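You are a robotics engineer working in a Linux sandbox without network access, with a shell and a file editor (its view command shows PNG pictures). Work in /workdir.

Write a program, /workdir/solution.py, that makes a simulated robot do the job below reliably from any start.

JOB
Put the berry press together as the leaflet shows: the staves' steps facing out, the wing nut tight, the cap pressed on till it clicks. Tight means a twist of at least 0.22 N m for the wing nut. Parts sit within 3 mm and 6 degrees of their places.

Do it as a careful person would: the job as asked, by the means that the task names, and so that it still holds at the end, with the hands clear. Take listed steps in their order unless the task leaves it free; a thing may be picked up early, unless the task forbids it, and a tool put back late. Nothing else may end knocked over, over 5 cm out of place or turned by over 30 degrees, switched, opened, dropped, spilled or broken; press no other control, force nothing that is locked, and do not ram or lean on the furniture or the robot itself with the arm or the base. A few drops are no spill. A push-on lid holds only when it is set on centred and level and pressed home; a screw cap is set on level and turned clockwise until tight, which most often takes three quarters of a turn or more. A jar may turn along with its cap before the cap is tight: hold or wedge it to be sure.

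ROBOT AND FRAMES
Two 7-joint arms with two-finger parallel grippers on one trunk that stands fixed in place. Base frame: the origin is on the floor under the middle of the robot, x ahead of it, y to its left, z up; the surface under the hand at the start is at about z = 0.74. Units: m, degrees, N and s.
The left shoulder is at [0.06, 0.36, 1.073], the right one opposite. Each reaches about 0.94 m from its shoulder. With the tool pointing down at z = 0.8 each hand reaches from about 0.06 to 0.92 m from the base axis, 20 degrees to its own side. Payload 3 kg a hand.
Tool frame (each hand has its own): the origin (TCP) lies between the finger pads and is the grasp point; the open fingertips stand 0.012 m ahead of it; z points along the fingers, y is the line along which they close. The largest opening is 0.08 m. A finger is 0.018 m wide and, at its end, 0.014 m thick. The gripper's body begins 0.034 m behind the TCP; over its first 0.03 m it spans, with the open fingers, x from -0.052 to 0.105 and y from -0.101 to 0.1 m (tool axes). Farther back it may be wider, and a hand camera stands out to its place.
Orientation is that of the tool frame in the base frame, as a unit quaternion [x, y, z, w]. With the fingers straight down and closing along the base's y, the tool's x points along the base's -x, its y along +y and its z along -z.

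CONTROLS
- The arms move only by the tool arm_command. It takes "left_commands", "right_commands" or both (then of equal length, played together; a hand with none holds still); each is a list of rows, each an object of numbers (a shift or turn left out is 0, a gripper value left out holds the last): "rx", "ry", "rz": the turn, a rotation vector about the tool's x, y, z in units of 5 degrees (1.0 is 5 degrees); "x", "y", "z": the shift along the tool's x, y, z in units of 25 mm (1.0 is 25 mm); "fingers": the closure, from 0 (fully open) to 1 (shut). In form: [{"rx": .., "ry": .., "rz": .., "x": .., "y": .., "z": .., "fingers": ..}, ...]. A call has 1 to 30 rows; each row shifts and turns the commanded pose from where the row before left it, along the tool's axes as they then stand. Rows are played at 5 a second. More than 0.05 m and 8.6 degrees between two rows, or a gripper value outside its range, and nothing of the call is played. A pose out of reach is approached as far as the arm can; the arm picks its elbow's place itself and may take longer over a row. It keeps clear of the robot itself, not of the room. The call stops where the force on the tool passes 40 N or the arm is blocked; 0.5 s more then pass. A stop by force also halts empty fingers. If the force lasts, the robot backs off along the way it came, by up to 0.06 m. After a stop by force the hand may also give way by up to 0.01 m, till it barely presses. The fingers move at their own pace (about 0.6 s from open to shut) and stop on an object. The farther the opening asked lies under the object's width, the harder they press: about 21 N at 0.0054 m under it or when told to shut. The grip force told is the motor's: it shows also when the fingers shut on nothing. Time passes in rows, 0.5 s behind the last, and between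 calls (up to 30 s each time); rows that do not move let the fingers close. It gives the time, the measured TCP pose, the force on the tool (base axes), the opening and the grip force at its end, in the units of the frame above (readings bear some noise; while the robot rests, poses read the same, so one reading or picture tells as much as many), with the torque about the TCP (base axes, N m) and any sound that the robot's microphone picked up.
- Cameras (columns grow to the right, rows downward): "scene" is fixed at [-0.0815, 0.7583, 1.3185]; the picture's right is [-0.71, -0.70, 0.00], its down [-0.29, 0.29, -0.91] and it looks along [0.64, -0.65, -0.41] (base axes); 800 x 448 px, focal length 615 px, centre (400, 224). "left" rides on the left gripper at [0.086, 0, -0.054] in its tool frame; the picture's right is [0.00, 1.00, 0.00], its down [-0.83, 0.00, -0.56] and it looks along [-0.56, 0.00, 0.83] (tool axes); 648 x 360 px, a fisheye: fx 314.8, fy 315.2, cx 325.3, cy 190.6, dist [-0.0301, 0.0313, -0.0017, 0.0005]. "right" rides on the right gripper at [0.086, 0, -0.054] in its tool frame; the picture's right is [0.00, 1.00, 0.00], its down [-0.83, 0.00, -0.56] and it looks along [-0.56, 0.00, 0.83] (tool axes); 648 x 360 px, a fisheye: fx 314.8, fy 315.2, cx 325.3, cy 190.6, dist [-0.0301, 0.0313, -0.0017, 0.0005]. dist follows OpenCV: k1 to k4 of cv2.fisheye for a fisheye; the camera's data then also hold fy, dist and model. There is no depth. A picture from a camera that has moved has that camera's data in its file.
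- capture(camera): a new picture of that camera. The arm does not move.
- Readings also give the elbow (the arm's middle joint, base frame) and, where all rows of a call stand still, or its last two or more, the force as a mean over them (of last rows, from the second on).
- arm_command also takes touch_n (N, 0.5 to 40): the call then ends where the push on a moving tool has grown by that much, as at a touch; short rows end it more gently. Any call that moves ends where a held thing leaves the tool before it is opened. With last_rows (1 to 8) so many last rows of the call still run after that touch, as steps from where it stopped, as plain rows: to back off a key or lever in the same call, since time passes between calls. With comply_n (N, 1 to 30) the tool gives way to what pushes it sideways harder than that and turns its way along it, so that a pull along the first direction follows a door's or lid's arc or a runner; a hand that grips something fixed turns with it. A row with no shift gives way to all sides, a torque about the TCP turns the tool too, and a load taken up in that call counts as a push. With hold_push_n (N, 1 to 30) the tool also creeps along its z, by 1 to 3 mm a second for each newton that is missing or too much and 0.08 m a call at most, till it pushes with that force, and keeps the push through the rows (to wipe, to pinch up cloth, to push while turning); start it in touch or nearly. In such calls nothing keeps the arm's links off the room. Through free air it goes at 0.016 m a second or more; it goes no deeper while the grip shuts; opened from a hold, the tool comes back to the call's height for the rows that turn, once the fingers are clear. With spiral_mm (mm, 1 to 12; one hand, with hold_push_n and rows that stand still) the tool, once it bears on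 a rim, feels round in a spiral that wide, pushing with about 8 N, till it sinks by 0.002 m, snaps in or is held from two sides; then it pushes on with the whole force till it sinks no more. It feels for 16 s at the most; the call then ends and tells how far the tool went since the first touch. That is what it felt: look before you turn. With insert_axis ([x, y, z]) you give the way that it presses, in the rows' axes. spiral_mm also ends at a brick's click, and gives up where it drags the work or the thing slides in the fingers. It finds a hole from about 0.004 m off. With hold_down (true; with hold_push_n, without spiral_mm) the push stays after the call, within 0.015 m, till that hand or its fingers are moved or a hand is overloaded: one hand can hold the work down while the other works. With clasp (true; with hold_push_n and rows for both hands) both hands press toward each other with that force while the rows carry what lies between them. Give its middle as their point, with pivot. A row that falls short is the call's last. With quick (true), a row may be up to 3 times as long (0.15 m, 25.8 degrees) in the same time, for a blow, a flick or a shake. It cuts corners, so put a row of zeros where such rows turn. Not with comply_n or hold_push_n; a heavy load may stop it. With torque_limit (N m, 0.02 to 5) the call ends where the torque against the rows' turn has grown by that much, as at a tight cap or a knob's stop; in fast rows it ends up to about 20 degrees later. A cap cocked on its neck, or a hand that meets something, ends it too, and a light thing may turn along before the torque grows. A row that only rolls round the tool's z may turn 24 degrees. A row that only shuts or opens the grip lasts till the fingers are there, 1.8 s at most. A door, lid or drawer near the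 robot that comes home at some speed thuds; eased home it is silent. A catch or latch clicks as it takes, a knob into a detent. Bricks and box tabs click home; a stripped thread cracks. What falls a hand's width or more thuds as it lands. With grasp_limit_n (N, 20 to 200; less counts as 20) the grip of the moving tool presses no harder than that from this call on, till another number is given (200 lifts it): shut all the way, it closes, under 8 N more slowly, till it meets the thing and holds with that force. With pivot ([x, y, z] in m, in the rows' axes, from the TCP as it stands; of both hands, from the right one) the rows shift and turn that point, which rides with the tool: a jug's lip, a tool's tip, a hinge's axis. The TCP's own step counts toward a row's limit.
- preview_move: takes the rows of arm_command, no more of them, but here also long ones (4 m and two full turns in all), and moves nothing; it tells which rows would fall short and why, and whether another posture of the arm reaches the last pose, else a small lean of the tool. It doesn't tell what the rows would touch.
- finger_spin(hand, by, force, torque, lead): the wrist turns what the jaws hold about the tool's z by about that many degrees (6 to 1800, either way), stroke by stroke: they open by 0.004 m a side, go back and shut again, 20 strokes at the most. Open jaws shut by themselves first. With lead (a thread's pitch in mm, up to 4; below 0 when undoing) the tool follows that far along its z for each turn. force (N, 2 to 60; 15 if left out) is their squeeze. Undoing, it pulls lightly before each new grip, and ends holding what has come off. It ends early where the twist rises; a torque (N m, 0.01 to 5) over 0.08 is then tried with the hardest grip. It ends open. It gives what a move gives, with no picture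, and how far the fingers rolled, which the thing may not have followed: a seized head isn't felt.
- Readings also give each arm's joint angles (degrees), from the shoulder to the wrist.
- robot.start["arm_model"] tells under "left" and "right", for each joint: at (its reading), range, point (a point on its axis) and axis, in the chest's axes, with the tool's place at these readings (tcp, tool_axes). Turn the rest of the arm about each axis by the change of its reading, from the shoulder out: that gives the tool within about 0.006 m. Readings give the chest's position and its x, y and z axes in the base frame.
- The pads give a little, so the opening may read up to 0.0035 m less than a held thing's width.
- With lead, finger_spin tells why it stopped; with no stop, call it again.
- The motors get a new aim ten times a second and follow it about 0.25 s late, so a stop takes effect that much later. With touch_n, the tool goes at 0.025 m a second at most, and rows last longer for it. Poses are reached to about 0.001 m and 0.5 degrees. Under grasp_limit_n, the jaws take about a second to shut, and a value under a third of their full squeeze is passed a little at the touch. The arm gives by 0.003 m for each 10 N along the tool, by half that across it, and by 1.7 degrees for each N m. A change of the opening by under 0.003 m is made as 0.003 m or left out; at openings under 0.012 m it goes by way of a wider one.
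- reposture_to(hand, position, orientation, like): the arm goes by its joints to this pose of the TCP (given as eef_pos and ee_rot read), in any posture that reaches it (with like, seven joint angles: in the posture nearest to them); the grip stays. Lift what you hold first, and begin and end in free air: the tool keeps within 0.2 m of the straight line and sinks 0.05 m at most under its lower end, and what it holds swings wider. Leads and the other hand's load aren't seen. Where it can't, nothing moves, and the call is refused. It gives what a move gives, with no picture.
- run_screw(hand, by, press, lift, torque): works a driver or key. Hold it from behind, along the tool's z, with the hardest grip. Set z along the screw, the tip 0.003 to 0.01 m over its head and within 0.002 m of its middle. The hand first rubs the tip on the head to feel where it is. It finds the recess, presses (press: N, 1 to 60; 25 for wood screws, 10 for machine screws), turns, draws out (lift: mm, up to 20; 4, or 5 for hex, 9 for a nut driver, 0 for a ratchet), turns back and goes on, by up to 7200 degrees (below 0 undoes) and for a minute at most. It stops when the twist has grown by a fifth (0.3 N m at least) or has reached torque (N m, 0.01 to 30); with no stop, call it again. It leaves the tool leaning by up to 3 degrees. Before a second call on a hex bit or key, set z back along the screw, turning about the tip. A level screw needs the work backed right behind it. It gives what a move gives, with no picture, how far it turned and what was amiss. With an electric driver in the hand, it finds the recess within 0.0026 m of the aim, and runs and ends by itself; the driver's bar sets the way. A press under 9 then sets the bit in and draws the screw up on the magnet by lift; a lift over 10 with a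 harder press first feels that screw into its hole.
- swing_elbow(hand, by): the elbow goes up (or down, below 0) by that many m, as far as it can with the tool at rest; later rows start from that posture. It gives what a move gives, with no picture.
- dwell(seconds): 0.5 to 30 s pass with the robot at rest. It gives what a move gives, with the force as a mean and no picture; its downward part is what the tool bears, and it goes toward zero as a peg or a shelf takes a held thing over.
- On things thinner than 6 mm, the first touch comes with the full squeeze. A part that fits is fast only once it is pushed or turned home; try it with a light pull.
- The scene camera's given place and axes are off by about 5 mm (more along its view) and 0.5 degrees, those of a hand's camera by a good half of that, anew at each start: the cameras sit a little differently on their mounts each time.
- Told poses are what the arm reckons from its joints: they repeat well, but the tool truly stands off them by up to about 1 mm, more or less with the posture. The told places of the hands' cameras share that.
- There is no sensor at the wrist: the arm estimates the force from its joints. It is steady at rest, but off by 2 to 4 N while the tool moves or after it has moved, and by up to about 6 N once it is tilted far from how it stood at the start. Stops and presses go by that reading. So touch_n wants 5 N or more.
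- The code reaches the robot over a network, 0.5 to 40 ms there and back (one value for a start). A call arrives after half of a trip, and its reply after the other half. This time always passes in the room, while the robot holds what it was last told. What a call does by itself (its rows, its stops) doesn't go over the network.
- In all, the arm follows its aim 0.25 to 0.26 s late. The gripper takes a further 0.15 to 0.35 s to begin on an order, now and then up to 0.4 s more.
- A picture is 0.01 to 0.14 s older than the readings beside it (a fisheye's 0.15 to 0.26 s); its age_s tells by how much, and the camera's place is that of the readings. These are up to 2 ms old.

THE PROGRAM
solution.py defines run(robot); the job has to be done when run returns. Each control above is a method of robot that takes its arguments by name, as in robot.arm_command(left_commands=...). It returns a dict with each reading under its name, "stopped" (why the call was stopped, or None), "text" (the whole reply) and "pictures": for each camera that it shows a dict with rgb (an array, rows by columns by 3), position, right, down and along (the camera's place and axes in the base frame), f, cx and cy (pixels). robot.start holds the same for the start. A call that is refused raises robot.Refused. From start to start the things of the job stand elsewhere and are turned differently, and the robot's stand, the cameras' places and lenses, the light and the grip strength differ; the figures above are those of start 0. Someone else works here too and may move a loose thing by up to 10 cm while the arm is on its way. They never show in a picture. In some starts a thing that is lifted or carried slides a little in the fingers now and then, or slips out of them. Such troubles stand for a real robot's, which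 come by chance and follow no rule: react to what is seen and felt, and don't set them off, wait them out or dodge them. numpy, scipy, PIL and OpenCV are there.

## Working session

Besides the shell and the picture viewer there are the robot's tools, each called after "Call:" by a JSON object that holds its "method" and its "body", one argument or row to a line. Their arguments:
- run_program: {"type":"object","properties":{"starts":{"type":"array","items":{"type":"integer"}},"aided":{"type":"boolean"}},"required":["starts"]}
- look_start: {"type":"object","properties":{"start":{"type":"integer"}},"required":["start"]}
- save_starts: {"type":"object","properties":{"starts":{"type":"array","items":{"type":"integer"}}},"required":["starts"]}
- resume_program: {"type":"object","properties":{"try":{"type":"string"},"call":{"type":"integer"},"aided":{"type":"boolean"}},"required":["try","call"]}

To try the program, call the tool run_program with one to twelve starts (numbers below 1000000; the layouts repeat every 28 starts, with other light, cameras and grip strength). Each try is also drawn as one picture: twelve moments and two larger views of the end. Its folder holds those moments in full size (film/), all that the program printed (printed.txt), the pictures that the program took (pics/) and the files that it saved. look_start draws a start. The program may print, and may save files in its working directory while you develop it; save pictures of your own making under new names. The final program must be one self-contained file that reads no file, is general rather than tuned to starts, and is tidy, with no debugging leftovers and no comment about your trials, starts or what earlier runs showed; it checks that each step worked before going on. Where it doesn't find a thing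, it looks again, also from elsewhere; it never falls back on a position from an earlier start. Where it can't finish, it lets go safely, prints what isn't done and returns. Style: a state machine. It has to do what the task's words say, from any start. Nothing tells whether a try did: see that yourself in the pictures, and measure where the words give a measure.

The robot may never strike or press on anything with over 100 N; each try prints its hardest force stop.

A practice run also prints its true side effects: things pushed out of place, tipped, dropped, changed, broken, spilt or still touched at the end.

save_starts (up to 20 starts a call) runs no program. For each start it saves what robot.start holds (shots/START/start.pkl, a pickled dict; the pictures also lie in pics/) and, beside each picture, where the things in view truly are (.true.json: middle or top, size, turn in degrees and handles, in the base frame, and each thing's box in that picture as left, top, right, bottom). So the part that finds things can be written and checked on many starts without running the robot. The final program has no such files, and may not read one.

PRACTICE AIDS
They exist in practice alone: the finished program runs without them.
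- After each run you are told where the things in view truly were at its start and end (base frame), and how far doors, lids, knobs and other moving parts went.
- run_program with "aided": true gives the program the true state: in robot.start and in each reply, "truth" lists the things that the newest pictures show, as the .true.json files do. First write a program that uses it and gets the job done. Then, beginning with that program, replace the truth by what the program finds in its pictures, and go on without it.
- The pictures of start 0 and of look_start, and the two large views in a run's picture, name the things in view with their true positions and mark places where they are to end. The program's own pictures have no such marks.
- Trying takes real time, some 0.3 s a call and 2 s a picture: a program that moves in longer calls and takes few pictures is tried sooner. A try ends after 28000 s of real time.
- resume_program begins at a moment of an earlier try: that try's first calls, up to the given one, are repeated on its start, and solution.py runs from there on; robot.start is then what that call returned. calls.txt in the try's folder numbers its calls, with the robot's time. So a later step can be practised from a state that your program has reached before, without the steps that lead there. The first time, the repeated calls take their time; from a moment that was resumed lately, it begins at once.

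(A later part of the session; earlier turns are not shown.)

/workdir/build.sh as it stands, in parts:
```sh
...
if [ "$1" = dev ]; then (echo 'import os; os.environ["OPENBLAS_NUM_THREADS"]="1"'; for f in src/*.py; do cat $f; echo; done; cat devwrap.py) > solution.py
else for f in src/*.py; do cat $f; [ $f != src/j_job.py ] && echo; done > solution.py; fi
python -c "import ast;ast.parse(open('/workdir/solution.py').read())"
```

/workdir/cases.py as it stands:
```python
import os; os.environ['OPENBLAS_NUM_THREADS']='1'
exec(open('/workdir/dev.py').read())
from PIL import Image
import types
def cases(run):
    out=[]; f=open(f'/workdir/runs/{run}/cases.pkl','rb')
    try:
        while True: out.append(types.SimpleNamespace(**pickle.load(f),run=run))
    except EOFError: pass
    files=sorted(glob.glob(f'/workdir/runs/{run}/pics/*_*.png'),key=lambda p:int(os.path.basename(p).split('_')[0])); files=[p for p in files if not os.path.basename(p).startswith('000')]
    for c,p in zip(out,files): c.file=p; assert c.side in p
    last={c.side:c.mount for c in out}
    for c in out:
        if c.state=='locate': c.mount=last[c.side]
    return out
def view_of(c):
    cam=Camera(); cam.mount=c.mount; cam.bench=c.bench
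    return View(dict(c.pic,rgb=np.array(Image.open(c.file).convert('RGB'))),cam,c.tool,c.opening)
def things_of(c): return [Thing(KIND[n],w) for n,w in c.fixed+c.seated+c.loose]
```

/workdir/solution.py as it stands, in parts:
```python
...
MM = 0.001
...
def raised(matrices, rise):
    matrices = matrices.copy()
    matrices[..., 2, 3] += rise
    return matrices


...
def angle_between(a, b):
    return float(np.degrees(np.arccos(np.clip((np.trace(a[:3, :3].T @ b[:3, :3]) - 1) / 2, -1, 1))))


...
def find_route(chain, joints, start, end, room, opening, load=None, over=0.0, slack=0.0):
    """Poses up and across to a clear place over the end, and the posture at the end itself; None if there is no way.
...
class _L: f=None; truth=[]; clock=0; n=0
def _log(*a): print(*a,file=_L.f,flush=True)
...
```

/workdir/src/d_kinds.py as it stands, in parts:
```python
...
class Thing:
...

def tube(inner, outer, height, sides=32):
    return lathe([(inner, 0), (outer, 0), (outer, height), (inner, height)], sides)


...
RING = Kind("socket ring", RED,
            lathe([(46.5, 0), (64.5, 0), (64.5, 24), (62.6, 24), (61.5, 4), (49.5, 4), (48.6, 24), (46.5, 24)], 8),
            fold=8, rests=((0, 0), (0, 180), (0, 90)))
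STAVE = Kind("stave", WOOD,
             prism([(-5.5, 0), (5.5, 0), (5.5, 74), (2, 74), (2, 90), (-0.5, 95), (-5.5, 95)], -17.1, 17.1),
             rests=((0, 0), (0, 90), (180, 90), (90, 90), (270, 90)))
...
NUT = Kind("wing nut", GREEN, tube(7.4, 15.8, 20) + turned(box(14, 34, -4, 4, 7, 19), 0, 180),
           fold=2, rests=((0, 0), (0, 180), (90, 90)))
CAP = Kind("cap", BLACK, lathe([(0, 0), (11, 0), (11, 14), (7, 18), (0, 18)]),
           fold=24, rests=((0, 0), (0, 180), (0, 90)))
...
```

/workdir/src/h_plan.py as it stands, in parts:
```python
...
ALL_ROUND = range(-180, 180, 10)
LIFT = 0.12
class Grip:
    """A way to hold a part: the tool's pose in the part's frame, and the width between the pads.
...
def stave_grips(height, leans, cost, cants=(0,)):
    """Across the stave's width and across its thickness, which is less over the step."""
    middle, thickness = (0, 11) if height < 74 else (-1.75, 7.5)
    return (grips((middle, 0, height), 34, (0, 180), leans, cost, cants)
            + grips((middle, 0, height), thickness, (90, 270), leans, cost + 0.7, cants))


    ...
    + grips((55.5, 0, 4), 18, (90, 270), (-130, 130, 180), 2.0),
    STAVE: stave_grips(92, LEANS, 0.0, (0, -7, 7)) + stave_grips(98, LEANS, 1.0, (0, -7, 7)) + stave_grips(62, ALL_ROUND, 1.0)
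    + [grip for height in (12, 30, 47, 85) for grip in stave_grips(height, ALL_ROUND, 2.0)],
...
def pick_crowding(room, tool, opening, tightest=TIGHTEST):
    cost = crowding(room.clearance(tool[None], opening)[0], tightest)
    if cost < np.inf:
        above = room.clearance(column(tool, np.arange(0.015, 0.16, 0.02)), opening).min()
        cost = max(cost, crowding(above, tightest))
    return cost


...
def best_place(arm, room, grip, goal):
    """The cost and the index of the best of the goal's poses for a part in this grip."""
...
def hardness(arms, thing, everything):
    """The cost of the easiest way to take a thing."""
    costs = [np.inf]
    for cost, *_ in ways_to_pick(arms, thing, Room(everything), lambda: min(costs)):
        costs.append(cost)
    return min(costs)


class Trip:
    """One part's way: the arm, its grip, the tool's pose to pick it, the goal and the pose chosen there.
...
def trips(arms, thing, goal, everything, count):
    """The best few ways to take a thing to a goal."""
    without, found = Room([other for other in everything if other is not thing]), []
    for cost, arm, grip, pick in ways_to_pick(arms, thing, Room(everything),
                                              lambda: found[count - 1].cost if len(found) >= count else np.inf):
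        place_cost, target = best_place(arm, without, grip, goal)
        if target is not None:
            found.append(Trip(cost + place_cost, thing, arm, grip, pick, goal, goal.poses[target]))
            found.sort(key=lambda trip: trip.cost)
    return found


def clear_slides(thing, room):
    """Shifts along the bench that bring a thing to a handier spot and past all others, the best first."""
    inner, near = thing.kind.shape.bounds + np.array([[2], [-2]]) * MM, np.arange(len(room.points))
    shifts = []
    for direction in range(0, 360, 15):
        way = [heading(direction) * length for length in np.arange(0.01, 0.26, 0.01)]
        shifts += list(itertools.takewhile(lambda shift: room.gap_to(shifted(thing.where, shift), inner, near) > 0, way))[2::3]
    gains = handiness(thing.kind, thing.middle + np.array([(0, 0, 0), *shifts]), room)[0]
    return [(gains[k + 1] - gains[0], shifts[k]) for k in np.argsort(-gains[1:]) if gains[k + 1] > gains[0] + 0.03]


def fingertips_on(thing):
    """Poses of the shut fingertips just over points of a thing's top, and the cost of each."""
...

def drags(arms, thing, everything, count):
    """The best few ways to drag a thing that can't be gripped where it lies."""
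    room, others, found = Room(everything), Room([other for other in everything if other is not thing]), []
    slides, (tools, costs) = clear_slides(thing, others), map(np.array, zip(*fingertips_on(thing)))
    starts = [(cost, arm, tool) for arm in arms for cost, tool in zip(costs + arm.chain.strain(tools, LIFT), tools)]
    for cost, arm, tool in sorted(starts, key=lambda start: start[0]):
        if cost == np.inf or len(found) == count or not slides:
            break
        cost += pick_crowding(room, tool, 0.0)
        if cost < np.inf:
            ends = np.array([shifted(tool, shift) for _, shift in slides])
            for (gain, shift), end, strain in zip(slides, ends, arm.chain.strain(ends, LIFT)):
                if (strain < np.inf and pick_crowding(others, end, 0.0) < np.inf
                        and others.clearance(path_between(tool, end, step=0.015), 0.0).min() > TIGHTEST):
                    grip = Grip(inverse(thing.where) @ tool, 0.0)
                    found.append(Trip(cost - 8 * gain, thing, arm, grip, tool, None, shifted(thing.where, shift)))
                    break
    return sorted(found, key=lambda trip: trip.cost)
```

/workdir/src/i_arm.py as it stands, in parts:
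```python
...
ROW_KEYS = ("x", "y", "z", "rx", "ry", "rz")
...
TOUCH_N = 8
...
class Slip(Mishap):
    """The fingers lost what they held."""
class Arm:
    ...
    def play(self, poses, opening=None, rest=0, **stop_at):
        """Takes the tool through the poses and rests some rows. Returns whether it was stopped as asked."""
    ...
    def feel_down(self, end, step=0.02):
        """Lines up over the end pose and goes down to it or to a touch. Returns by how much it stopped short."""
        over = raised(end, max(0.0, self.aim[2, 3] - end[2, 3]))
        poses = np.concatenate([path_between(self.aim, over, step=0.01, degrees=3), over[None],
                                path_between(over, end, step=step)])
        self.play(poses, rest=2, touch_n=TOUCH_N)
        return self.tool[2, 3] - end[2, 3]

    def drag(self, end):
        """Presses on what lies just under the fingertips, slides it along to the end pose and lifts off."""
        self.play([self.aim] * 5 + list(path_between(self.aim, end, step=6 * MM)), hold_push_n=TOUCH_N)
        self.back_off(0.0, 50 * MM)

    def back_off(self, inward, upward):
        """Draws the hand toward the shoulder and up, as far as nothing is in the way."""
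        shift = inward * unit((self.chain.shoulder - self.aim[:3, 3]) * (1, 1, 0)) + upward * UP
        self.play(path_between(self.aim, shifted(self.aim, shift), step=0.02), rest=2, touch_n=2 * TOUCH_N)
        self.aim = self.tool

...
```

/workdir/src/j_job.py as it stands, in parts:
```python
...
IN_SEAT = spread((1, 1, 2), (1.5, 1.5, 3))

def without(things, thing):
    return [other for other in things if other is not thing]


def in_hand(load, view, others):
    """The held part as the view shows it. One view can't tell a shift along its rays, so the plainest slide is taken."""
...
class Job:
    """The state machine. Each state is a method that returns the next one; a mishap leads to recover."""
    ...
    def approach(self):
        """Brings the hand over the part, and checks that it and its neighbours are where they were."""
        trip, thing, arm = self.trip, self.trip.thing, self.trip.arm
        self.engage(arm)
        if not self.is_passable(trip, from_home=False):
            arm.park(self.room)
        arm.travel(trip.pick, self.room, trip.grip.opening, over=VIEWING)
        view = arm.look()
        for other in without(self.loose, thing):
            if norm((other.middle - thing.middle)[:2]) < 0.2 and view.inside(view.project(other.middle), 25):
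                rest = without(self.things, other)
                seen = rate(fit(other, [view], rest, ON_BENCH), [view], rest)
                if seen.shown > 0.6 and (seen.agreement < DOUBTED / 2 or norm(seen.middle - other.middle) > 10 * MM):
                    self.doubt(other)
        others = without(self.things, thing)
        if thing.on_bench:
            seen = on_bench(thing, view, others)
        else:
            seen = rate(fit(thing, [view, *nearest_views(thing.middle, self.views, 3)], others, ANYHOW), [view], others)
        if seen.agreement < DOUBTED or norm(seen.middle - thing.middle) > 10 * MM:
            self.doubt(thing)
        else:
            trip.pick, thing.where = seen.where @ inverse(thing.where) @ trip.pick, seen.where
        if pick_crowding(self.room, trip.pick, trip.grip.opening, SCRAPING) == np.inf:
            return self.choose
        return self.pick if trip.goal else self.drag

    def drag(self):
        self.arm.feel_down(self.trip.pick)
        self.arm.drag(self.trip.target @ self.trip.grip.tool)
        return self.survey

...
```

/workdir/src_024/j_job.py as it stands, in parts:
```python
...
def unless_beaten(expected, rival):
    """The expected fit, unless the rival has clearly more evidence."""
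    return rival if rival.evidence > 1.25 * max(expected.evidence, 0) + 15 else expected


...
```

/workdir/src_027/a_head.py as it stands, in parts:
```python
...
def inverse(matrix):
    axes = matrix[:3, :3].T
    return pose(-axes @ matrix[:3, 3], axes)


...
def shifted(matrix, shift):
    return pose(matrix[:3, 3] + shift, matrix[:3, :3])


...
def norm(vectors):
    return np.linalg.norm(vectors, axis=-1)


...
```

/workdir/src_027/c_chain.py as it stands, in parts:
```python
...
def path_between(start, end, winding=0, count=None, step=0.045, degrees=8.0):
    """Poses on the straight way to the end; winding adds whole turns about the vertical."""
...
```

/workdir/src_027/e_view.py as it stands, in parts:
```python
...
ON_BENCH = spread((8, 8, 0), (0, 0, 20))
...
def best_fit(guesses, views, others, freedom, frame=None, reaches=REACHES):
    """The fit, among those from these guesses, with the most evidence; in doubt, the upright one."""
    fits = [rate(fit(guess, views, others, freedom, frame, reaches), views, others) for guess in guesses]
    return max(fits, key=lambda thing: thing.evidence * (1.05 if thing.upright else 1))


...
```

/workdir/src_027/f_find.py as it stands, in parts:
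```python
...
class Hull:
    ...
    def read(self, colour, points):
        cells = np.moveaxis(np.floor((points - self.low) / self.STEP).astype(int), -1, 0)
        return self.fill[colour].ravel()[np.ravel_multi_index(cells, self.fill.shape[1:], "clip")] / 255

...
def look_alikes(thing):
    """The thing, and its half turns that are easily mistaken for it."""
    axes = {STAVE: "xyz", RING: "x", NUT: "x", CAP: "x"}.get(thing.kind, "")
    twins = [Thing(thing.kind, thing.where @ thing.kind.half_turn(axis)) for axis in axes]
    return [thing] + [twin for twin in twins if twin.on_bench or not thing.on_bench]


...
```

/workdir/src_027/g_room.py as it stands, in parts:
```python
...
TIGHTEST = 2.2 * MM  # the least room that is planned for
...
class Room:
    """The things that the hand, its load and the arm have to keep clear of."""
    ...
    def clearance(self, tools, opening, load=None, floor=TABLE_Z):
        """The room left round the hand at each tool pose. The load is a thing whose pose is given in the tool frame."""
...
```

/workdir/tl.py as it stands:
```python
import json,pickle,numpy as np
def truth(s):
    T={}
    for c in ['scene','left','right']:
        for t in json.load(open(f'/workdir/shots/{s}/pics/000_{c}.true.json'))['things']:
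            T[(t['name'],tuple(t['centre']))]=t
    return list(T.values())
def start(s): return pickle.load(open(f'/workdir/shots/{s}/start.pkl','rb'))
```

```bash
cd /workdir; python - <<'E'
H='src/h_plan.py'
s=open(H).read(); a=s.index('def drags(')
s=s[:a]+'''def drags(arms, thing, everything, count):
    """The best few ways to drag a thing that can't be gripped where it lies; if there are any, to where it can be."""
    def frees(shift):
        moved = Thing(thing.kind, shifted(thing.where, shift))
        return hardness(arms, moved, [moved, *without(everything, thing)]) < np.inf

    def ways(slides):
        for cost, arm, tool in starts:
            ends = np.array([shifted(tool, shift) for _, shift in slides])
            for (gain, shift), end, strain in zip(slides, ends, arm.chain.strain(ends, LIFT)):
                if (strain < np.inf and pick_crowding(others, end, 0.0) < np.inf
                        and others.clearance(path_between(tool, end, step=0.015), 0.0).min() > TIGHTEST):
                    grip = Grip(inverse(thing.where) @ tool, 0.0)
                    yield Trip(cost - 8 * gain, thing, arm, grip, tool, None, shifted(thing.where, shift))
                    break

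    room, others = Room(everything), Room(without(everything, thing))
    tools, costs = map(np.array, zip(*fingertips_on(thing)))
    starts = sorted(((cost, arm, tool) for arm in arms for cost, tool in zip(costs + arm.chain.strain(tools, LIFT), tools)
                     if cost < np.inf), key=lambda start: start[0])
    starts = list(itertools.islice((start for start in starts if pick_crowding(room, start[2], 0.0) < np.inf), 150))
    slides = clear_slides(thing, others) if starts else []
    for chosen in ([slide for slide in slides if frees(slide[1])], [slide for slide in slides if slide[0] > 0.03]):
        found = list(itertools.islice(ways(chosen), count if chosen else 0))
        if found:
            break
    return found
'''
s=s.replace("""    return [(gains[k + 1] - gains[0], shifts[k]) for k in np.argsort(-gains[1:]) if gains[k + 1] > gains[0] + 0.03]""","""    return [(gains[k + 1] - gains[0], shifts[k]) for k in np.argsort(-gains[1:])]""")
s=s.replace('"""Shifts along the bench that bring a thing to a handier spot and past all others, the best first."""','"""Shifts along the bench that take a thing past all others, each with its gain in handiness; the best first."""')
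s=s.replace("stave_grips(62, ALL_ROUND, 1.0)","stave_grips(62, ALL_ROUND, 1.0, (0, -12, 12))")
s=s.replace("    without, found = Room([other for other in everything if other is not thing]), []","    others, found = Room(without(everything, thing)), []").replace("best_place(arm, without, grip, goal)","best_place(arm, others, grip, goal)")
open(H,'w').write(s)
J='src/j_job.py'; s=open(J).read()
w='''def without(things, thing):
    return [other for other in things if other is not thing]


'''
assert w in s; open(J,'w').write(s.replace(w,''))
D='src/d_kinds.py'; s=open(D).read(); s=s.replace('def tube(inner',w+'def tube(inner'); open(D,'w').write(s)
E
(timeout 570 python t19.py s 48,60,91,77 > o1.txt &  timeout 570 python t19.py s 11,54,20,79,56 > o2.txt; wait); cat o1.txt o2.txt | cut -c1-260
```

```text
48 2 stav [887. 278. 757.] t90 DRAG:l l15 [  0. 120.]|STAGE90:l w11 l80 z62 c20.5|l w11 l60 z62 c9.2 17
60 2 stav [886. 323. 757.] t90 DRAG:l l15 [-23. -87.]|DRAG:l l24 [-21. -21.]|STAGE90:l w11 l60 z62 c23.6|l w8 l45 z92 c7.8 30
91 6 stav [694.  25. 745.] t90 DRAG:l l0 [ 15. -26.]|STAGE90:l w34 l100 z12 c17.5|STAGE0:r w34 l50 z62 c7.4|(sta:r w34)|(sta:l w34)|r w34 l0 z98 c3.4 45
77 1 stav [795. 142. 757.] t90 STAGE90:l w11 l80 z62 c18.9|r w8 l60 z85 c11.0 5
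11 2 stav [782.  11. 745.] t90 (sta-STAGE)|DRAG:l l12 [-30.  52.]|DRAG:l l0 [29. -8.]|STAGE90:l w34 l90 z62 c18.4|STAGE0:l w34 l50 z62 c7.3|l w34 l0 z92 c3.0 118
54 3 stav [979. 389. 757.] t90 (sta-STAGE)|DRAG:l l50 [-30.   0.]|STAGE90:l w11 l120 z12 c19.4|STAGE0:l w11 l60 z62 c9.1|(sta:r w34)|(sta:l w34)|(sta:r w34)|l w34 l0 z98 c3.4 61
20 8 stav [775.  32. 745.] t90 DRAG:l l12 [ 0. 90.]|STAGE90:l w34 l90 z85 c14.4|STAGE0:l w34 l50 z62 c7.2|l w34 l0 z98 c3.7 69
79 1 stav [792.   9. 757.] t90 DRAG:l l0 [-58.  16.]|STAGE90:l w11 l90 z62 c21.5|l w8 l45 z92 c8.4 31
56 3 stav [765.  44. 745.] t90 DRAG:l l0 [30. 52.]|STAGE90:l w34 l90 z30 c15.3|r w34 l40 z47 c12.5 45
```

```bash
cd /workdir; cat > t25.py <<'E'
exec(open('lib.py').read())
import collections
G=collections.defaultdict(list)
for r in sys.argv[1:]:
  for c in cases(r):
    if c.state not in('check','approach') or not c.trip: continue
    kind=KIND[c.trip['kind']]
    if kind not in (STAVE,RING,NUT,CAP): continue
    v=view_of(c)
    if c.state=='check':
        T=things_of(c); t=Thing(kind,c.trip['target']); F=IN_SEAT
    else: T=things_of(c); t=Thing(kind,c.trip['where']); F=ON_BENCH
    O=[x for x in T if norm(x.middle-t.middle)>.002 or x.kind is not kind]
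    L=[best_fit([x],[v],O,F) for x in look_alikes(t)]
    if len(L)>1: G[kind.name,c.state].append([max(x.evidence for x in L[1:])/L[0].evidence,L[0].evidence,L[0].agreement])
for k,v in G.items():
    v=np.array(v); print(k,len(v),'ratio',np.percentile(v[:,0],[0,25,50,75,100]).round(2).tolist(),'ev',np.percentile(v[:,1],[0,50]),'a',np.percentile(v[:,2],[0,50]).round(2).tolist())
E
python t25.py 027_start31 027_start33 027_start35 > o1.txt & python t25.py 027_start37 027_start39 024_start32; wait; cat o1.txt
```

```text
('socket ring', 'approach') 3 ratio [0.51, 0.52, 0.52, 0.57, 0.62] ev [795.4 887.5] a [0.63, 0.66]
('socket ring', 'check') 3 ratio [0.48, 0.5, 0.51, 0.52, 0.52] ev [1282.2 1306.4] a [0.79, 0.8]
('stave', 'approach') 26 ratio [0.41, 0.5, 0.58, 0.64, 0.92] ev [144.  207.6] a [0.72, 0.91]
('stave', 'check') 24 ratio [0.53, 0.64, 0.71, 0.91, 1.3] ev [ 91.5 168.8] a [0.58, 0.89]
('wing nut', 'approach') 3 ratio [0.81, 0.84, 0.87, 0.92, 0.96] ev [134.4 155.2] a [0.56, 0.58]
('wing nut', 'check') 3 ratio [0.62, 0.72, 0.83, 0.86, 0.88] ev [286.1 326.4] a [0.73, 0.74]
('cap', 'approach') 3 ratio [0.71, 0.71, 0.71, 0.73, 0.76] ev [113.1 142.9] a [0.77, 0.87]
('cap', 'check') 3 ratio [0.77, 0.81, 0.85, 0.87, 0.89] ev [137.2 144.7] a [0.69, 0.73]
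('socket ring', 'approach') 3 ratio [0.54, 0.55, 0.57, 0.58, 0.58] ev [784.9 800.5] a [0.62, 0.63]
('socket ring', 'check') 3 ratio [0.44, 0.47, 0.5, 0.52, 0.53] ev [1286.3 1355.6] a [0.79, 0.8]
('stave', 'approach') 29 ratio [0.37, 0.5, 0.57, 0.67, 1.0] ev [181.2 211.3] a [0.72, 0.89]
('stave', 'check') 24 ratio [0.57, 0.6, 0.78, 1.04, 1.35] ev [143.2 176.1] a [0.68, 0.87]
('wing nut', 'approach') 3 ratio [0.76, 0.82, 0.88, 0.94, 0.99] ev [142.5 166.3] a [0.59, 0.64]
('wing nut', 'check') 3 ratio [0.85, 0.86, 0.88, 0.91, 0.93] ev [293.9 308.8] a [0.74, 0.77]
('cap', 'approach') 3 ratio [0.7, 0.71, 0.72, 0.73, 0.74] ev [139.  140.5] a [0.87, 0.87]
('cap', 'check') 3 ratio [0.87, 0.87, 0.88, 0.88, 0.88] ev [127.8 136.2] a [0.67, 0.69]
```

```bash
cd /workdir; python - <<'E'
def sub(f,a,b):
    s=open(f).read(); assert s.count(a)==1,(f,a,s.count(a)); open(f,'w').write(s.replace(a,b))
sub('src/i_arm.py','''    def drag(self, end):
        """Presses on what lies just under the fingertips, slides it along to the end pose and lifts off."""
        self.play([self.aim] * 5 + list(path_between(self.aim, end, step=6 * MM)), hold_push_n=TOUCH_N)
        self.back_off(0.0, 50 * MM)
''','''    def drag(self, shift):
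        """Presses on what lies just under the fingertips, slides it along by the shift and lifts off."""
        self.feel_down(raised(self.aim, -10 * MM), step=1.5 * MM)
        pressed = raised(self.aim, -1.5 * MM)
        self.play([pressed, *path_between(pressed, shifted(pressed, shift), step=6 * MM)], rest=1)
        self.back_off(0.0, 50 * MM)
''')
J='src/j_job.py'
sub(J,"self.arm.drag(self.trip.target @ self.trip.grip.tool)","self.arm.drag((self.trip.ends[1] - self.trip.ends[0])[:3, 3])")
sub(J,'''            trip.pick, thing.where = seen.where @ inverse(thing.where) @ trip.pick, seen.where
''','''            twin = unless_beaten(seen, best_fit(look_alikes(seen), [view], others, ON_BENCH))
            trip.pick, thing.where = seen.where @ inverse(thing.where) @ trip.pick, seen.where
            if angle_between(twin.where, seen.where) > 90:
                thing.where = twin.where
                return self.choose
''')
E
cat > sab.py <<'E'

# ---- sabotage: drop parts on purpose
_carry=Job.carry
def carry(J):
    p=J.trip; k=p.thing.kind; _L.sab=getattr(_L,'sab',None) or dict(rng=np.random.default_rng(int(J.robot.start['left_eef_pos'][0]*1e4)+SEED),done={})
    S=_L.sab; key=(k.name,len(J.seated))
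    if key not in S['done'] and p.thing.upright:
        S['done'][key]=1
        if S['rng'].random()<CHANCE.get(k,0):
            a=J.arm; r=find_route(a.chain,a.joints,a.tool,p.over_target,J.room,p.grip.width,p.load)[0]
            n=int(S['rng'].integers(2,4)) if S['rng'].random()>LATE else int(S['rng'].integers(4,len(r)-1))
            rows=[]; aim=a.aim; r=r[:n+3]
            for i,w in enumerate(r):
                st=inverse(aim)@w; aim=w; rows.append(dict(zip(ROW_KEYS,np.r_[st[:3,3]/.025,Rotation.from_matrix(st[:3,:3]).as_rotvec(degrees=True)/5].tolist())))
            rows[n-1]['fingers']=float(1-min(p.grip.width+.012,.08)/.08)
            for i in range(0,len(rows),30): a.reading=J.robot.arm_command(**{a.side+'_commands':rows[i:i+30]})
            a.aim=a.tool; a.holding=False; _log('  SABOTAGE',k.name,n,a.tool[:3,3]*1000,a.reading.get('heard')); raise Slip('sabotage')
    return _carry(J)
Job.carry=carry
E
./build.sh dev; (cat sab.py; echo 'SEED=0; LATE=0; CHANCE={STAVE:.4,RING:.3,HOOP:.3,PLATE:.3,SPACER:.3,WASHER:.3,NUT:.4,CAP:.4}') >> solution.py; python -c "import solution"
```

```text
(no output)
```

Call:
{"method": "run_program", "body": {
  "starts": [43,45,46,47,48,51],
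  "aided": true
}}

```text
start 43: the program ran to its end; ended at 2809 s after 1282 calls; force stops 0; side effects: none; picture: runs/028_start43/film.png
truly, at the start (base frame, m): socket ring middle [0.435, -0.201, 0.752], turned -84.0 degrees; oak stave middle [0.656, 0.295, 0.787], turned 152.0 degrees; oak stave middle [0.719, 0.179, 0.787], turned 17.0 degrees; oak stave middle [0.549, 0.217, 0.787], turned -157.0 degrees; oak stave middle [0.611, 0.296, 0.787], turned -42.0 degrees; oak stave middle [0.829, 0.449, 0.787], turned -16.0 degrees; oak stave middle [0.812, -0.046, 0.787], turned 17.0 degrees; oak stave middle [0.843, 0.312, 0.787], turned -168.0 degrees; oak stave middle [0.639, 0.208, 0.787], turned -176.0 degrees; top hoop middle [0.891, -0.275, 0.749], turned 155.0 degrees; pressing plate middle [0.576, 0.427, 0.766], turned -5.0 degrees; spacer block middle [0.755, 0.527, 0.752], turned -138.0 degrees; spacer block middle [0.432, 0.229, 0.752], turned -26.0 degrees; thrust washer middle [0.707, -0.438, 0.744], turned 30.0 degrees; wing nut middle [0.637, -0.29, 0.75], turned 7.0 degrees; spindle cap middle [0.688, -0.165, 0.749], turned -134.0 degrees
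truly, at the end (base frame, m): socket ring middle [0.68, 0.05, 0.787], turned -46.0 degrees; oak stave middle [0.642, 0.09, 0.827], turned 134.0 degrees; oak stave middle [0.64, 0.012, 0.826], turned -136.0 degrees; oak stave middle [0.625, 0.051, 0.826], turned 179.0 degrees; oak stave middle [0.718, 0.009, 0.826], turned -47.0 degrees; oak stave middle [0.719, 0.088, 0.827], turned 44.0 degrees; oak stave middle [0.681, 0.104, 0.827], turned 89.0 degrees; oak stave middle [0.735, 0.049, 0.826], turned -1.0 degrees; oak stave middle [0.679, -0.005, 0.827], turned -91.0 degrees; top hoop middle [0.68, 0.047, 0.861], turned -90.0 degrees; pressing plate middle [0.679, 0.05, 0.809], turned -40.0 degrees; spacer block middle [0.68, 0.05, 0.871], turned 179.0 degrees; spacer block middle [0.68, 0.05, 0.847], turned -5.0 degrees; thrust washer middle [0.679, 0.049, 0.887], turned 48.0 degrees; wing nut middle [0.68, 0.05, 0.901], turned 74.0 degrees; spindle cap middle [0.68, 0.05, 0.922], turned -116.0 degrees
carry: sabotage
carry: the part slipped out of the fingers
carry: the part slipped out of the fingers
carry: sabotage
carry: sabotage
try_again: the stave won't go in
carry: the part slipped out of the fingers
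try_again: the stave won't go in
carry: sabotage
carry: sabotage
carry: sabotage
carry: the part slipped out of the fingers
carry: sabotage
The press is together.

start 45: the program ran to its end; ended at 1863 s after 850 calls; force stops 0; side effects: none; picture: runs/028_start45/film.png
truly, at the start (base frame, m): socket ring middle [0.611, -0.197, 0.752], turned -68.0 degrees; oak stave middle [0.806, 0.044, 0.787], turned -97.0 degrees; oak stave middle [0.75, 0.45, 0.787], turned 104.0 degrees; oak stave middle [0.833, 0.175, 0.787], turned -109.0 degrees; oak stave middle [0.512, 0.302, 0.787], turned 45.0 degrees; oak stave middle [0.581, 0.427, 0.787], turned -130.0 degrees; oak stave middle [0.901, 0.385, 0.787], turned 161.0 degrees; oak stave middle [0.475, 0.027, 0.787], turned -154.0 degrees; oak stave middle [0.797, -0.073, 0.787], turned -27.0 degrees; top hoop middle [0.796, -0.287, 0.749], turned -86.0 degrees; pressing plate middle [0.606, 0.23, 0.766], turned -166.0 degrees; spacer block middle [0.579, 0.494, 0.752], turned -51.0 degrees; spacer block middle [0.625, 0.339, 0.752], turned -114.0 degrees; thrust washer middle [0.58, -0.374, 0.744], turned 174.0 degrees; wing nut middle [0.815, -0.432, 0.75], turned 86.0 degrees; spindle cap middle [0.44, -0.152, 0.749], turned -57.0 degrees
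truly, at the end (base frame, m): socket ring middle [0.681, 0.0, 0.787], turned -45.0 degrees; oak stave middle [0.72, -0.039, 0.826], turned -45.0 degrees; oak stave middle [0.72, 0.039, 0.826], turned 45.0 degrees; oak stave middle [0.68, -0.055, 0.826], turned -90.0 degrees; oak stave middle [0.641, 0.04, 0.827], turned 135.0 degrees; oak stave middle [0.625, 0.0, 0.826], turned 179.0 degrees; oak stave middle [0.681, 0.055, 0.826], turned 90.0 degrees; oak stave middle [0.641, -0.039, 0.826], turned -135.0 degrees; oak stave middle [0.736, 0.0, 0.826], turned 0.0 degrees; top hoop middle [0.68, -0.001, 0.861], turned -90.0 degrees; pressing plate middle [0.68, -0.001, 0.809], turned -176.0 degrees; spacer block middle [0.679, 0.0, 0.847], turned -83.0 degrees; spacer block middle [0.681, -0.001, 0.871], turned -152.0 degrees; thrust washer middle [0.68, 0.0, 0.887], turned -164.0 degrees; wing nut middle [0.68, 0.0, 0.901], turned 78.0 degrees; spindle cap middle [0.68, 0.0, 0.922], turned -29.0 degrees
try_again: the stave won't go in
carry: sabotage
carry: sabotage
carry: sabotage
carry: sabotage
carry: sabotage
carry: sabotage
The press is together.

start 46: the program ran to its end; ended at 2568 s after 1193 calls; force stops 0; side effects: none; picture: runs/028_start46/film.png
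truly, at the start (base frame, m): socket ring middle [0.458, -0.195, 0.752], turned 56.0 degrees; oak stave middle [0.859, 0.226, 0.787], turned -16.0 degrees; oak stave middle [0.765, 0.374, 0.787], turned 148.0 degrees; oak stave middle [0.52, 0.011, 0.787], turned 135.0 degrees; oak stave middle [0.779, -0.131, 0.787], turned 156.0 degrees; oak stave middle [0.842, 0.024, 0.787], turned 6.0 degrees; oak stave middle [0.539, 0.295, 0.787], turned -63.0 degrees; oak stave middle [0.52, 0.063, 0.787], turned 138.0 degrees; oak stave middle [0.71, 0.353, 0.787], turned -43.0 degrees; top hoop middle [0.742, -0.298, 0.749], turned 75.0 degrees; pressing plate middle [0.602, 0.175, 0.766], turned 54.0 degrees; spacer block middle [0.786, -0.022, 0.752], turned 149.0 degrees; spacer block middle [0.625, 0.348, 0.752], turned -3.0 degrees; thrust washer middle [0.766, -0.584, 0.744], turned 24.0 degrees; wing nut middle [0.457, -0.509, 0.75], turned 131.0 degrees; spindle cap middle [0.695, -0.446, 0.749], turned 7.0 degrees
truly, at the end (base frame, m): socket ring middle [0.68, -0.1, 0.787], turned 90.0 degrees; oak stave middle [0.681, -0.045, 0.826], turned 90.0 degrees; oak stave middle [0.641, -0.061, 0.826], turned 135.0 degrees; oak stave middle [0.625, -0.1, 0.826], turned 180.0 degrees; oak stave middle [0.681, -0.156, 0.827], turned -90.0 degrees; oak stave middle [0.72, -0.062, 0.826], turned 45.0 degrees; oak stave middle [0.641, -0.14, 0.826], turned -135.0 degrees; oak stave middle [0.736, -0.1, 0.826], turned 1.0 degrees; oak stave middle [0.719, -0.14, 0.826], turned -45.0 degrees; top hoop middle [0.681, -0.101, 0.861], turned 90.0 degrees; pressing plate middle [0.68, -0.1, 0.809], turned 31.0 degrees; spacer block middle [0.68, -0.1, 0.847], turned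 167.0 degrees; spacer block middle [0.68, -0.099, 0.871], turned -37.0 degrees; thrust washer middle [0.771, -0.588, 0.744], turned 23.0 degrees; wing nut middle [0.457, -0.509, 0.75], turned 131.0 degrees; spindle cap middle [0.695, -0.446, 0.749], turned 7.0 degrees
carry: sabotage
carry: sabotage
carry: sabotage
carry: sabotage
carry: sabotage
carry: sabotage
try_again: the stave won't go in
carry: sabotage
carry: sabotage
carry: sabotage
choose: no spacer can be taken
choose: no spacer can be taken
choose: no spacer can be taken
choose: no spacer can be taken
NOT DONE: spacer not on, washer not on, wing nut not on, cap not on, wing nut not tight, cap not clicked home

start 47: the program ran to its end; ended at 2003 s after 889 calls; force stops 0; side effects: none; picture: runs/028_start47/film.png
truly, at the start (base frame, m): socket ring middle [0.403, -0.038, 0.752], turned 130.0 degrees; oak stave middle [0.602, 0.145, 0.787], turned 171.0 degrees; oak stave middle [0.62, 0.475, 0.787], turned 15.0 degrees; oak stave middle [0.563, 0.082, 0.787], turned -47.0 degrees; oak stave middle [0.639, 0.422, 0.787], turned -21.0 degrees; oak stave middle [0.8, 0.189, 0.787], turned 70.0 degrees; oak stave middle [0.763, 0.146, 0.787], turned -59.0 degrees; oak stave middle [0.56, -0.04, 0.787], turned 168.0 degrees; oak stave middle [0.623, 0.337, 0.787], turned -100.0 degrees; top hoop middle [0.756, -0.14, 0.749], turned -4.0 degrees; pressing plate middle [0.48, 0.214, 0.766], turned -11.0 degrees; spacer block middle [0.587, 0.262, 0.752], turned 70.0 degrees; spacer block middle [0.929, 0.381, 0.752], turned -57.0 degrees; thrust washer middle [0.759, -0.269, 0.744], turned 87.0 degrees; wing nut middle [0.69, -0.36, 0.75], turned 88.0 degrees; spindle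 cap middle [0.603, -0.327, 0.749], turned 69.0 degrees
truly, at the end (base frame, m): socket ring middle [0.68, 0.05, 0.787], turned -179.0 degrees; oak stave middle [0.681, -0.005, 0.827], turned -89.0 degrees; oak stave middle [0.718, 0.09, 0.826], turned 46.0 degrees; oak stave middle [0.64, 0.088, 0.826], turned 136.0 degrees; oak stave middle [0.72, 0.012, 0.827], turned -44.0 degrees; oak stave middle [0.625, 0.049, 0.826], turned -179.0 degrees; oak stave middle [0.641, 0.01, 0.826], turned -134.0 degrees; oak stave middle [0.679, 0.105, 0.826], turned 91.0 degrees; oak stave middle [0.735, 0.051, 0.826], turned 1.0 degrees; top hoop middle [0.679, 0.051, 0.861], turned 91.0 degrees; pressing plate middle [0.68, 0.05, 0.809], turned -18.0 degrees; spacer block middle [0.679, 0.05, 0.871], turned 40.0 degrees; spacer block middle [0.679, 0.05, 0.847], turned -106.0 degrees; thrust washer middle [0.68, 0.05, 0.887], turned 89.0 degrees; wing nut middle [0.68, 0.05, 0.901], turned 75.0 degrees; spindle cap middle [0.68, 0.05, 0.922], turned 93.0 degrees
carry: row 6 steps farther than a row can; nothing moved
carry: sabotage
carry: sabotage
carry: sabotage
carry: sabotage
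carry: sabotage
The press is together.

start 48: the program ran to its end; ended at 2471 s after 1148 calls; force stops 0; side effects: none; picture: runs/028_start48/film.png
truly, at the start (base frame, m): socket ring middle [0.465, -0.338, 0.752], turned -131.0 degrees; oak stave middle [0.475, 0.384, 0.787], turned -176.0 degrees; oak stave middle [0.826, 0.21, 0.787], turned -60.0 degrees; oak stave middle [0.565, 0.189, 0.787], turned -10.0 degrees; oak stave middle [0.636, 0.223, 0.787], turned -42.0 degrees; oak stave middle [0.585, 0.101, 0.787], turned 47.0 degrees; oak stave middle [0.69, 0.356, 0.787], turned 83.0 degrees; oak stave middle [0.862, 0.28, 0.787], turned 161.0 degrees; oak stave middle [0.768, 0.023, 0.787], turned -114.0 degrees; top hoop middle [0.779, -0.231, 0.749], turned 97.0 degrees; pressing plate middle [0.526, -0.02, 0.766], turned 173.0 degrees; spacer block middle [0.523, 0.103, 0.752], turned 12.0 degrees; spacer block middle [0.401, 0.22, 0.752], turned -87.0 degrees; thrust washer middle [0.477, -0.134, 0.744], turned -58.0 degrees; wing nut middle [0.621, -0.217, 0.75], turned -35.0 degrees; spindle cap middle [0.647, -0.447, 0.749], turned -80.0 degrees
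truly, at the end (base frame, m): socket ring middle [0.679, -0.05, 0.787], turned -45.0 degrees; oak stave middle [0.624, -0.05, 0.827], turned -180.0 degrees; oak stave middle [0.719, -0.09, 0.826], turned -45.0 degrees; oak stave middle [0.735, -0.05, 0.826], turned -1.0 degrees; oak stave middle [0.64, -0.09, 0.826], turned -135.0 degrees; oak stave middle [0.718, -0.011, 0.827], turned 45.0 degrees; oak stave middle [0.64, -0.012, 0.827], turned 135.0 degrees; oak stave middle [0.679, 0.005, 0.827], turned 90.0 degrees; oak stave middle [0.68, -0.106, 0.827], turned -90.0 degrees; top hoop middle [0.679, -0.052, 0.861], turned 90.0 degrees; pressing plate middle [0.68, -0.05, 0.809], turned 166.0 degrees; spacer block middle [0.68, -0.05, 0.871], turned 44.0 degrees; spacer block middle [0.68, -0.049, 0.847], turned -85.0 degrees; thrust washer middle [0.68, -0.05, 0.887], turned -55.0 degrees; wing nut middle [0.68, -0.05, 0.901], turned -86.0 degrees; spindle cap middle [0.68, -0.05, 0.922], turned -53.0 degrees
pick: the fingers didn't close on the socket ring
carry: sabotage
carry: sabotage
carry: sabotage
carry: the part slipped out of the fingers
carry: sabotage
try_again: the stave won't go in
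carry: sabotage
carry: sabotage
carry: sabotage
carry: the part slipped out of the fingers
carry: sabotage
The press is together.

start 51: the program ran to its end; ended at 1671 s after 740 calls; force stops 0; side effects: none; picture: runs/028_start51/film.png
truly, at the start (base frame, m): socket ring middle [0.511, -0.106, 0.752], turned -14.0 degrees; oak stave middle [0.783, 0.496, 0.787], turned 62.0 degrees; oak stave middle [0.411, 0.299, 0.787], turned 116.0 degrees; oak stave middle [0.891, 0.358, 0.787], turned 75.0 degrees; oak stave middle [0.59, 0.332, 0.787], turned -71.0 degrees; oak stave middle [0.839, 0.291, 0.787], turned 118.0 degrees; oak stave middle [0.807, 0.169, 0.787], turned 40.0 degrees; oak stave middle [0.732, 0.176, 0.787], turned -91.0 degrees; oak stave middle [0.797, 0.111, 0.787], turned 157.0 degrees; top hoop middle [0.854, -0.311, 0.749], turned 33.0 degrees; pressing plate middle [0.507, 0.044, 0.766], turned 98.0 degrees; spacer block middle [0.506, 0.473, 0.752], turned 111.0 degrees; spacer block middle [0.57, 0.159, 0.752], turned 110.0 degrees; thrust washer middle [0.689, -0.328, 0.744], turned -74.0 degrees; wing nut middle [0.502, -0.323, 0.75], turned -21.0 degrees; spindle cap middle [0.79, -0.072, 0.749], turned -147.0 degrees
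truly, at the end (base frame, m): socket ring middle [0.68, 0.05, 0.787], turned 91.0 degrees; oak stave middle [0.68, -0.006, 0.826], turned -89.0 degrees; oak stave middle [0.735, 0.051, 0.827], turned 1.0 degrees; oak stave middle [0.718, 0.089, 0.827], turned 46.0 degrees; oak stave middle [0.641, 0.011, 0.826], turned -134.0 degrees; oak stave middle [0.624, 0.049, 0.826], turned 180.0 degrees; oak stave middle [0.679, 0.105, 0.827], turned 91.0 degrees; oak stave middle [0.719, 0.011, 0.827], turned -43.0 degrees; oak stave middle [0.64, 0.089, 0.826], turned 136.0 degrees; top hoop middle [0.678, 0.05, 0.861], turned 92.0 degrees; pressing plate middle [0.68, 0.049, 0.809], turned 87.0 degrees; spacer block middle [0.68, 0.05, 0.847], turned 45.0 degrees; spacer block middle [0.68, 0.05, 0.871], turned 109.0 degrees; thrust washer middle [0.681, 0.05, 0.887], turned -53.0 degrees; wing nut middle [0.68, 0.05, 0.901], turned 72.0 degrees; spindle cap middle [0.68, 0.05, 0.922], turned 155.0 degrees
carry: the part slipped out of the fingers
carry: the part slipped out of the fingers
try_again: the stave won't go in
carry: sabotage
carry: sabotage
carry: sabotage
The press is together.
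```

```bash
cd /workdir; tail -n 42 runs/028_start46/log.txt | grep -v -E "survey|recover" | cut -c1-200
```

```text
choose #1002 t2155.0 spacer [380.4  24.6 752. ] right w48 l0 z25 c2.1 cpu6.8
  approach #1005 t2168.9 e[1.1 0.8 0. ] dy0 tilt0/0 true[380.  24. 752.] h108
  pick #1007 t2176.2 op46.9
    #1009 lin in_hand a0.69 seen[-0.3  0.6  0.7] 1 true slide[ 0.4 -0.4 -0.4] tilt0/0 err[-0.6  0.9  1.1] dy0
    #1011 ins in_hand a0.70 seen[-0.3  0.9  0.7] 1 true slide[ 0.3  0.1 -0.1] tilt1/1 err[-0.6  0.8  0.8] dy0
    #1013 let in_hand a0.41 seen[-0.3  0.9  1.1] 1 true slide[ 0.5 -0.2  0.1] tilt1/1 err[-0.8  1.1  1. ] dy0
    #1016 seated spacer True a0.68 sh0.77 d[ 0.6  1.2 -1.1] 3.2 e[0.8 0.  0. ] dy0 tilt0/0 true[ 680. -100.  847.]
choose #1016 t2195.0 spacer [624.8 348.  752. ] left w48 l0 z25 c0.9 cpu3.4
  approach #1021 t2207.5 e[ 0.  -0.7  0. ] dy0 tilt0/0 true[625. 348. 752.] h107
  pick #1023 t2214.8 op46.5
    #1025 lin in_hand a0.73 seen[-0.2  0.1 -0.4] 1 true slide[ 0.2 -0.5 -0.5] tilt0/0 err[-0.5  0.6  0.1] dy0
    #1027 ins in_hand a0.74 seen[-0.2  0.4 -0.5] 1 true slide[-0.1  0.4  0.2] tilt1/1 err[-0.1 -0.1 -0.7] dy0
    #1029 let in_hand a0.65 seen[-0.1  0.4 -0.3] 0 true slide[-0.2  0.2  0.1] tilt1/1 err[ 0.1  0.2 -0.4] dy0
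    #1032 seated spacer True a0.67 sh0.77 d[-1.4  0.9  0. ] 0.4 e[ 0.8 -1.   0. ] dy0 tilt0/0 true[680. -99. 871.]
choose #1032 t2230.1 washer [ 767.  -585.1  744. ] right w38 l0 z14 c1.2 cpu2.2
  approach #1037 t2242.9 e[ 1.2 -0.1  0. ] dy0 tilt0/0 true[ 766. -584.  744.] h114
  pick #1039 t2250.4 op36.6
    # 1040  thud [ 760.1 -545.8  881.2] F [-0.9, -0.4, -0.4] T [0.03, 0.07, 0.09] op 0.0495
  SABOTAGE washer 3 [ 760.1 -545.8  881.2] thud
    #1079 seated spacer False a0.35 sh0.33 d[-0.  -0.3  0.7] 1.0 e[0.8 0.  0. ] dy0 tilt0/0 true[ 680. -100.  847.]
    #1079 seated spacer True a0.61 sh0.82 d[ 0.2  0.6 -0.3] 1.8 e[ 0.8 -1.   0. ] dy0 tilt0/0 true[680. -99. 871.]
  take_stock #1079 t2311.4 rack:0.62 spac:0.43([1062.2 -300.   772. ] tilt44) wing:0.71 wash:0.75 cap:0.70
choose #1079 t2311.4 FAILED Mishap no spacer can be taken
    #1117 seated spacer True a0.57 sh0.80 d[0.  0.6 0. ] 1.2 e[ 0.8 -1.   0. ] dy0 tilt0/0 true[680. -99. 871.]
  take_stock #1117 t2392.3 rack:0.65 spac:0.47([1040.3 -738.6  770.6] tilt25) wing:0.70 wash:0.77 cap:0.70
choose #1117 t2392.3 FAILED Mishap no spacer can be taken
    #1153 seated spacer True a0.53 sh0.79 d[ 0.2  0.7 -0.1] 1.2 e[ 0.8 -1.   0. ] dy0 tilt0/0 true[680. -99. 871.]
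  take_stock #1153 t2464.6 rack:0.67 spac:0.61([1063.7 -720.7  789.8] tilt90) wing:0.67 wash:0.74 cap:0.77
choose #1153 t2464.6 FAILED Mishap no spacer can be taken
    #1192 seated spacer True a0.59 sh0.80 d[ 0.1  0.3 -0. ] 1.5 e[ 0.8 -1.   0. ] dy0 tilt0/0 true[680. -99. 871.]
  take_stock #1192 t2548.7 rack:0.69 spac:0.60([1061.6 -718.1  789.4] tilt90) wing:0.65 wash:0.77 cap:0.72
choose #1192 t2548.7 FAILED Mishap no spacer can be taken
  finish #1193 t2567.8 
real 3066 cpu 773 clock 2567.8
```

```bash
cd /workdir; cat > wont.py <<'E'
import sys
for r in sys.argv[1:]:
    L=open(f'runs/{r}/log.txt').read().split('\n')
    for i,l in enumerate(L):
        if "won't go" in l:
            j=max(k for k in range(i) if L[k].startswith('choose')); print(r); print('\n'.join(x[:150] for x in L[j:j+7]))
E
python wont.py 028_start4{3,5,6,8} 028_start51
```

```text
028_start43
choose #517 t1134.7 stave [405.   48.8 757.1] right w8 l45 z92 c9.4 cpu1.5
  approach #520 t1157.0 e[0.9 0.6 0.1] dy0 tilt90/90 true[406.  49. 757.] h115
  pick #522 t1164.2 op6.9
    #525 lin in_hand a0.85 seen[-0.2 -0.2 -0.3] 2 true slide[-0.2 -0.5 -1.2] tilt2/0 err[-0.   0.2  0.9] dy0
    #527 ins in_hand a0.70 seen[-0.2  1.6  4.5] 6 true slide[-0.2 -1.2 -0.8] tilt0/1 err[0.1 2.8 5.3] dy-6 ERR
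    # 528  the force on the tool changed by as much as   [715.3  12.6 892.1] F [-0.7, 0.9, -1.2] T [-0.07, -0.26, 0.17] op 0.0069
  try_again #529 t1182.1 
028_start43
choose #675 t1468.6 stave [ 434.1 -153.5  757.1] left w8 l45 z92 c11.3 cpu1.1
  approach #678 t1493.5 e[-1.7 -0.3  0.1] dy-1 tilt90/90 true[ 435. -152.  757.] h115
  pick #680 t1500.8 op6.9
    #682 lin in_hand a0.81 seen[-0.3 -1.5 -0.1] 5 true slide[-1.7 -1.1 -0.8] tilt1/0 err[ 1.3 -0.3  0.7] dy4
    # 685  the force on the tool changed by as much as   [641.3  11.  890.3] F [-0.4, -0.4, -1.4] T [0.07, -0.18, -0.04] op 0.0069
  try_again #686 t1516.7 
    #687 lin in_hand a0.85 seen[-0.1  0.2 -0.3] 0 true slide[-0.3  0.2 -0.8] tilt1/0 err[ 0.2 -0.1  0.5] dy5
028_start45
choose #55 t131.6 stave [807.2  44.3 787.5] left w34 l0 z92 c3.5 cpu2.2
  approach #60 t146.3 e[ 0.9 -1.8  0.5] dy1 tilt0/0 true[806.  44. 787.] h75
  pick #62 t152.7 op33.9
    #64 lin in_hand a0.46 seen[0.2 0.9 0.5] 4 true slide[ 1.3  4.2 -0.7] tilt6/0 err[-1.1 -3.3  1.2] dy4 SLIDE ERR
    # 67  the force on the tool changed by as much as   [683.5 -53.3 890.6] F [-0.1, -2.4, 1.3] T [0.33, -0.05, 0.27] op 0.0335
  try_again #68 t164.1 
    #69 lin in_hand a0.56 seen[-0.5  1.2  0.4] 4 true slide[ 0.6  2.8 -1. ] tilt4/0 err[-1.1 -1.6  1.5] dy4 SLIDE
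028_start46
choose #677 t1462.6 stave [405.8 198.1 757.1] right w8 l45 z92 c8.2 cpu1.4
  approach #680 t1485.1 e[ 1.1 -0.5  0.1] dy-0 tilt90/90 true[406. 199. 757.] h115
  pick #682 t1492.3 op6.9
    #685 lin in_hand a0.84 seen[0.4 0.8 0.3] 1 true slide[ 0.5  0.8 -1.4] tilt1/0 err[-0.1  0.1  1.7] dy1
    #687 ins in_hand a0.80 seen[-0.4 -0.6  4.7] 6 true slide[ 1.2  0.6 -1.2] tilt0/1 err[-1.6 -1.2  6. ] dy7 ERR
    # 688  the force on the tool changed by as much as   [ 645.  -138.3  892.2] F [-2.0, -1.0, 0.2] T [-0.03, 0.03, 0.11] op 0.0069
  try_again #689 t1514.3 
028_start48
choose #539 t1132.9 stave [500.8 373.6 757.1] left w8 l45 z92 c7.9 cpu0.8
  approach #544 t1159.6 e[-0.4 -1.5  0.1] dy-0 tilt90/90 true[501. 373. 757.] h115
  pick #546 t1166.8 op7.0
    #548 lin in_hand a0.90 seen[-0.  -0.6  1.1] 1 true slide[-0.4 -0.4 -0.8] tilt1/0 err[ 0.4 -0.2  1.9] dy-1
    #550 ins in_hand a0.81 seen[-0.2  0.9  3.1] 5 true slide[-0.7 -0.3 -0.6] tilt1/1 err[0.5 1.2 3.7] dy-6 ERR
    # 551  the force on the tool changed by as much as   [643.6 -12.4 891.2] F [-0.9, -0.8, -0.1] T [0.07, -0.13, 0.09] op 0.007
  try_again #552 t1180.5 
028_start51
choose #223 t462.3 stave [ 531.  -110.8  757.1] right w8 l60 z85 c10.1 cpu1.6
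  approach #226 t488.2 e[ 0.  -0.7  0.1] dy0 tilt90/90 true[ 531. -110.  757.] h114
  pick #228 t495.4 op9.9
    #230 lin in_hand a0.65 seen[ 0.5 -2.3  0.4] 3 true slide[ 0.4 -3.  -0.6] tilt2/0 err[0.1 0.6 1. ] dy-4
    #232 ins in_hand a0.79 seen[ 0.1 -0.5  0.1] 1 true slide[-0.2 -0.8 -0.3] tilt1/0 err[0.3 0.3 0.4] dy-2
    # 233  the force on the tool changed by as much as   [735.9  49.8 881.8] F [0.6, 1.4, 3.1] T [-0.29, 0.09, -0.07] op 0.0099
  try_again #234 t509.7 
```

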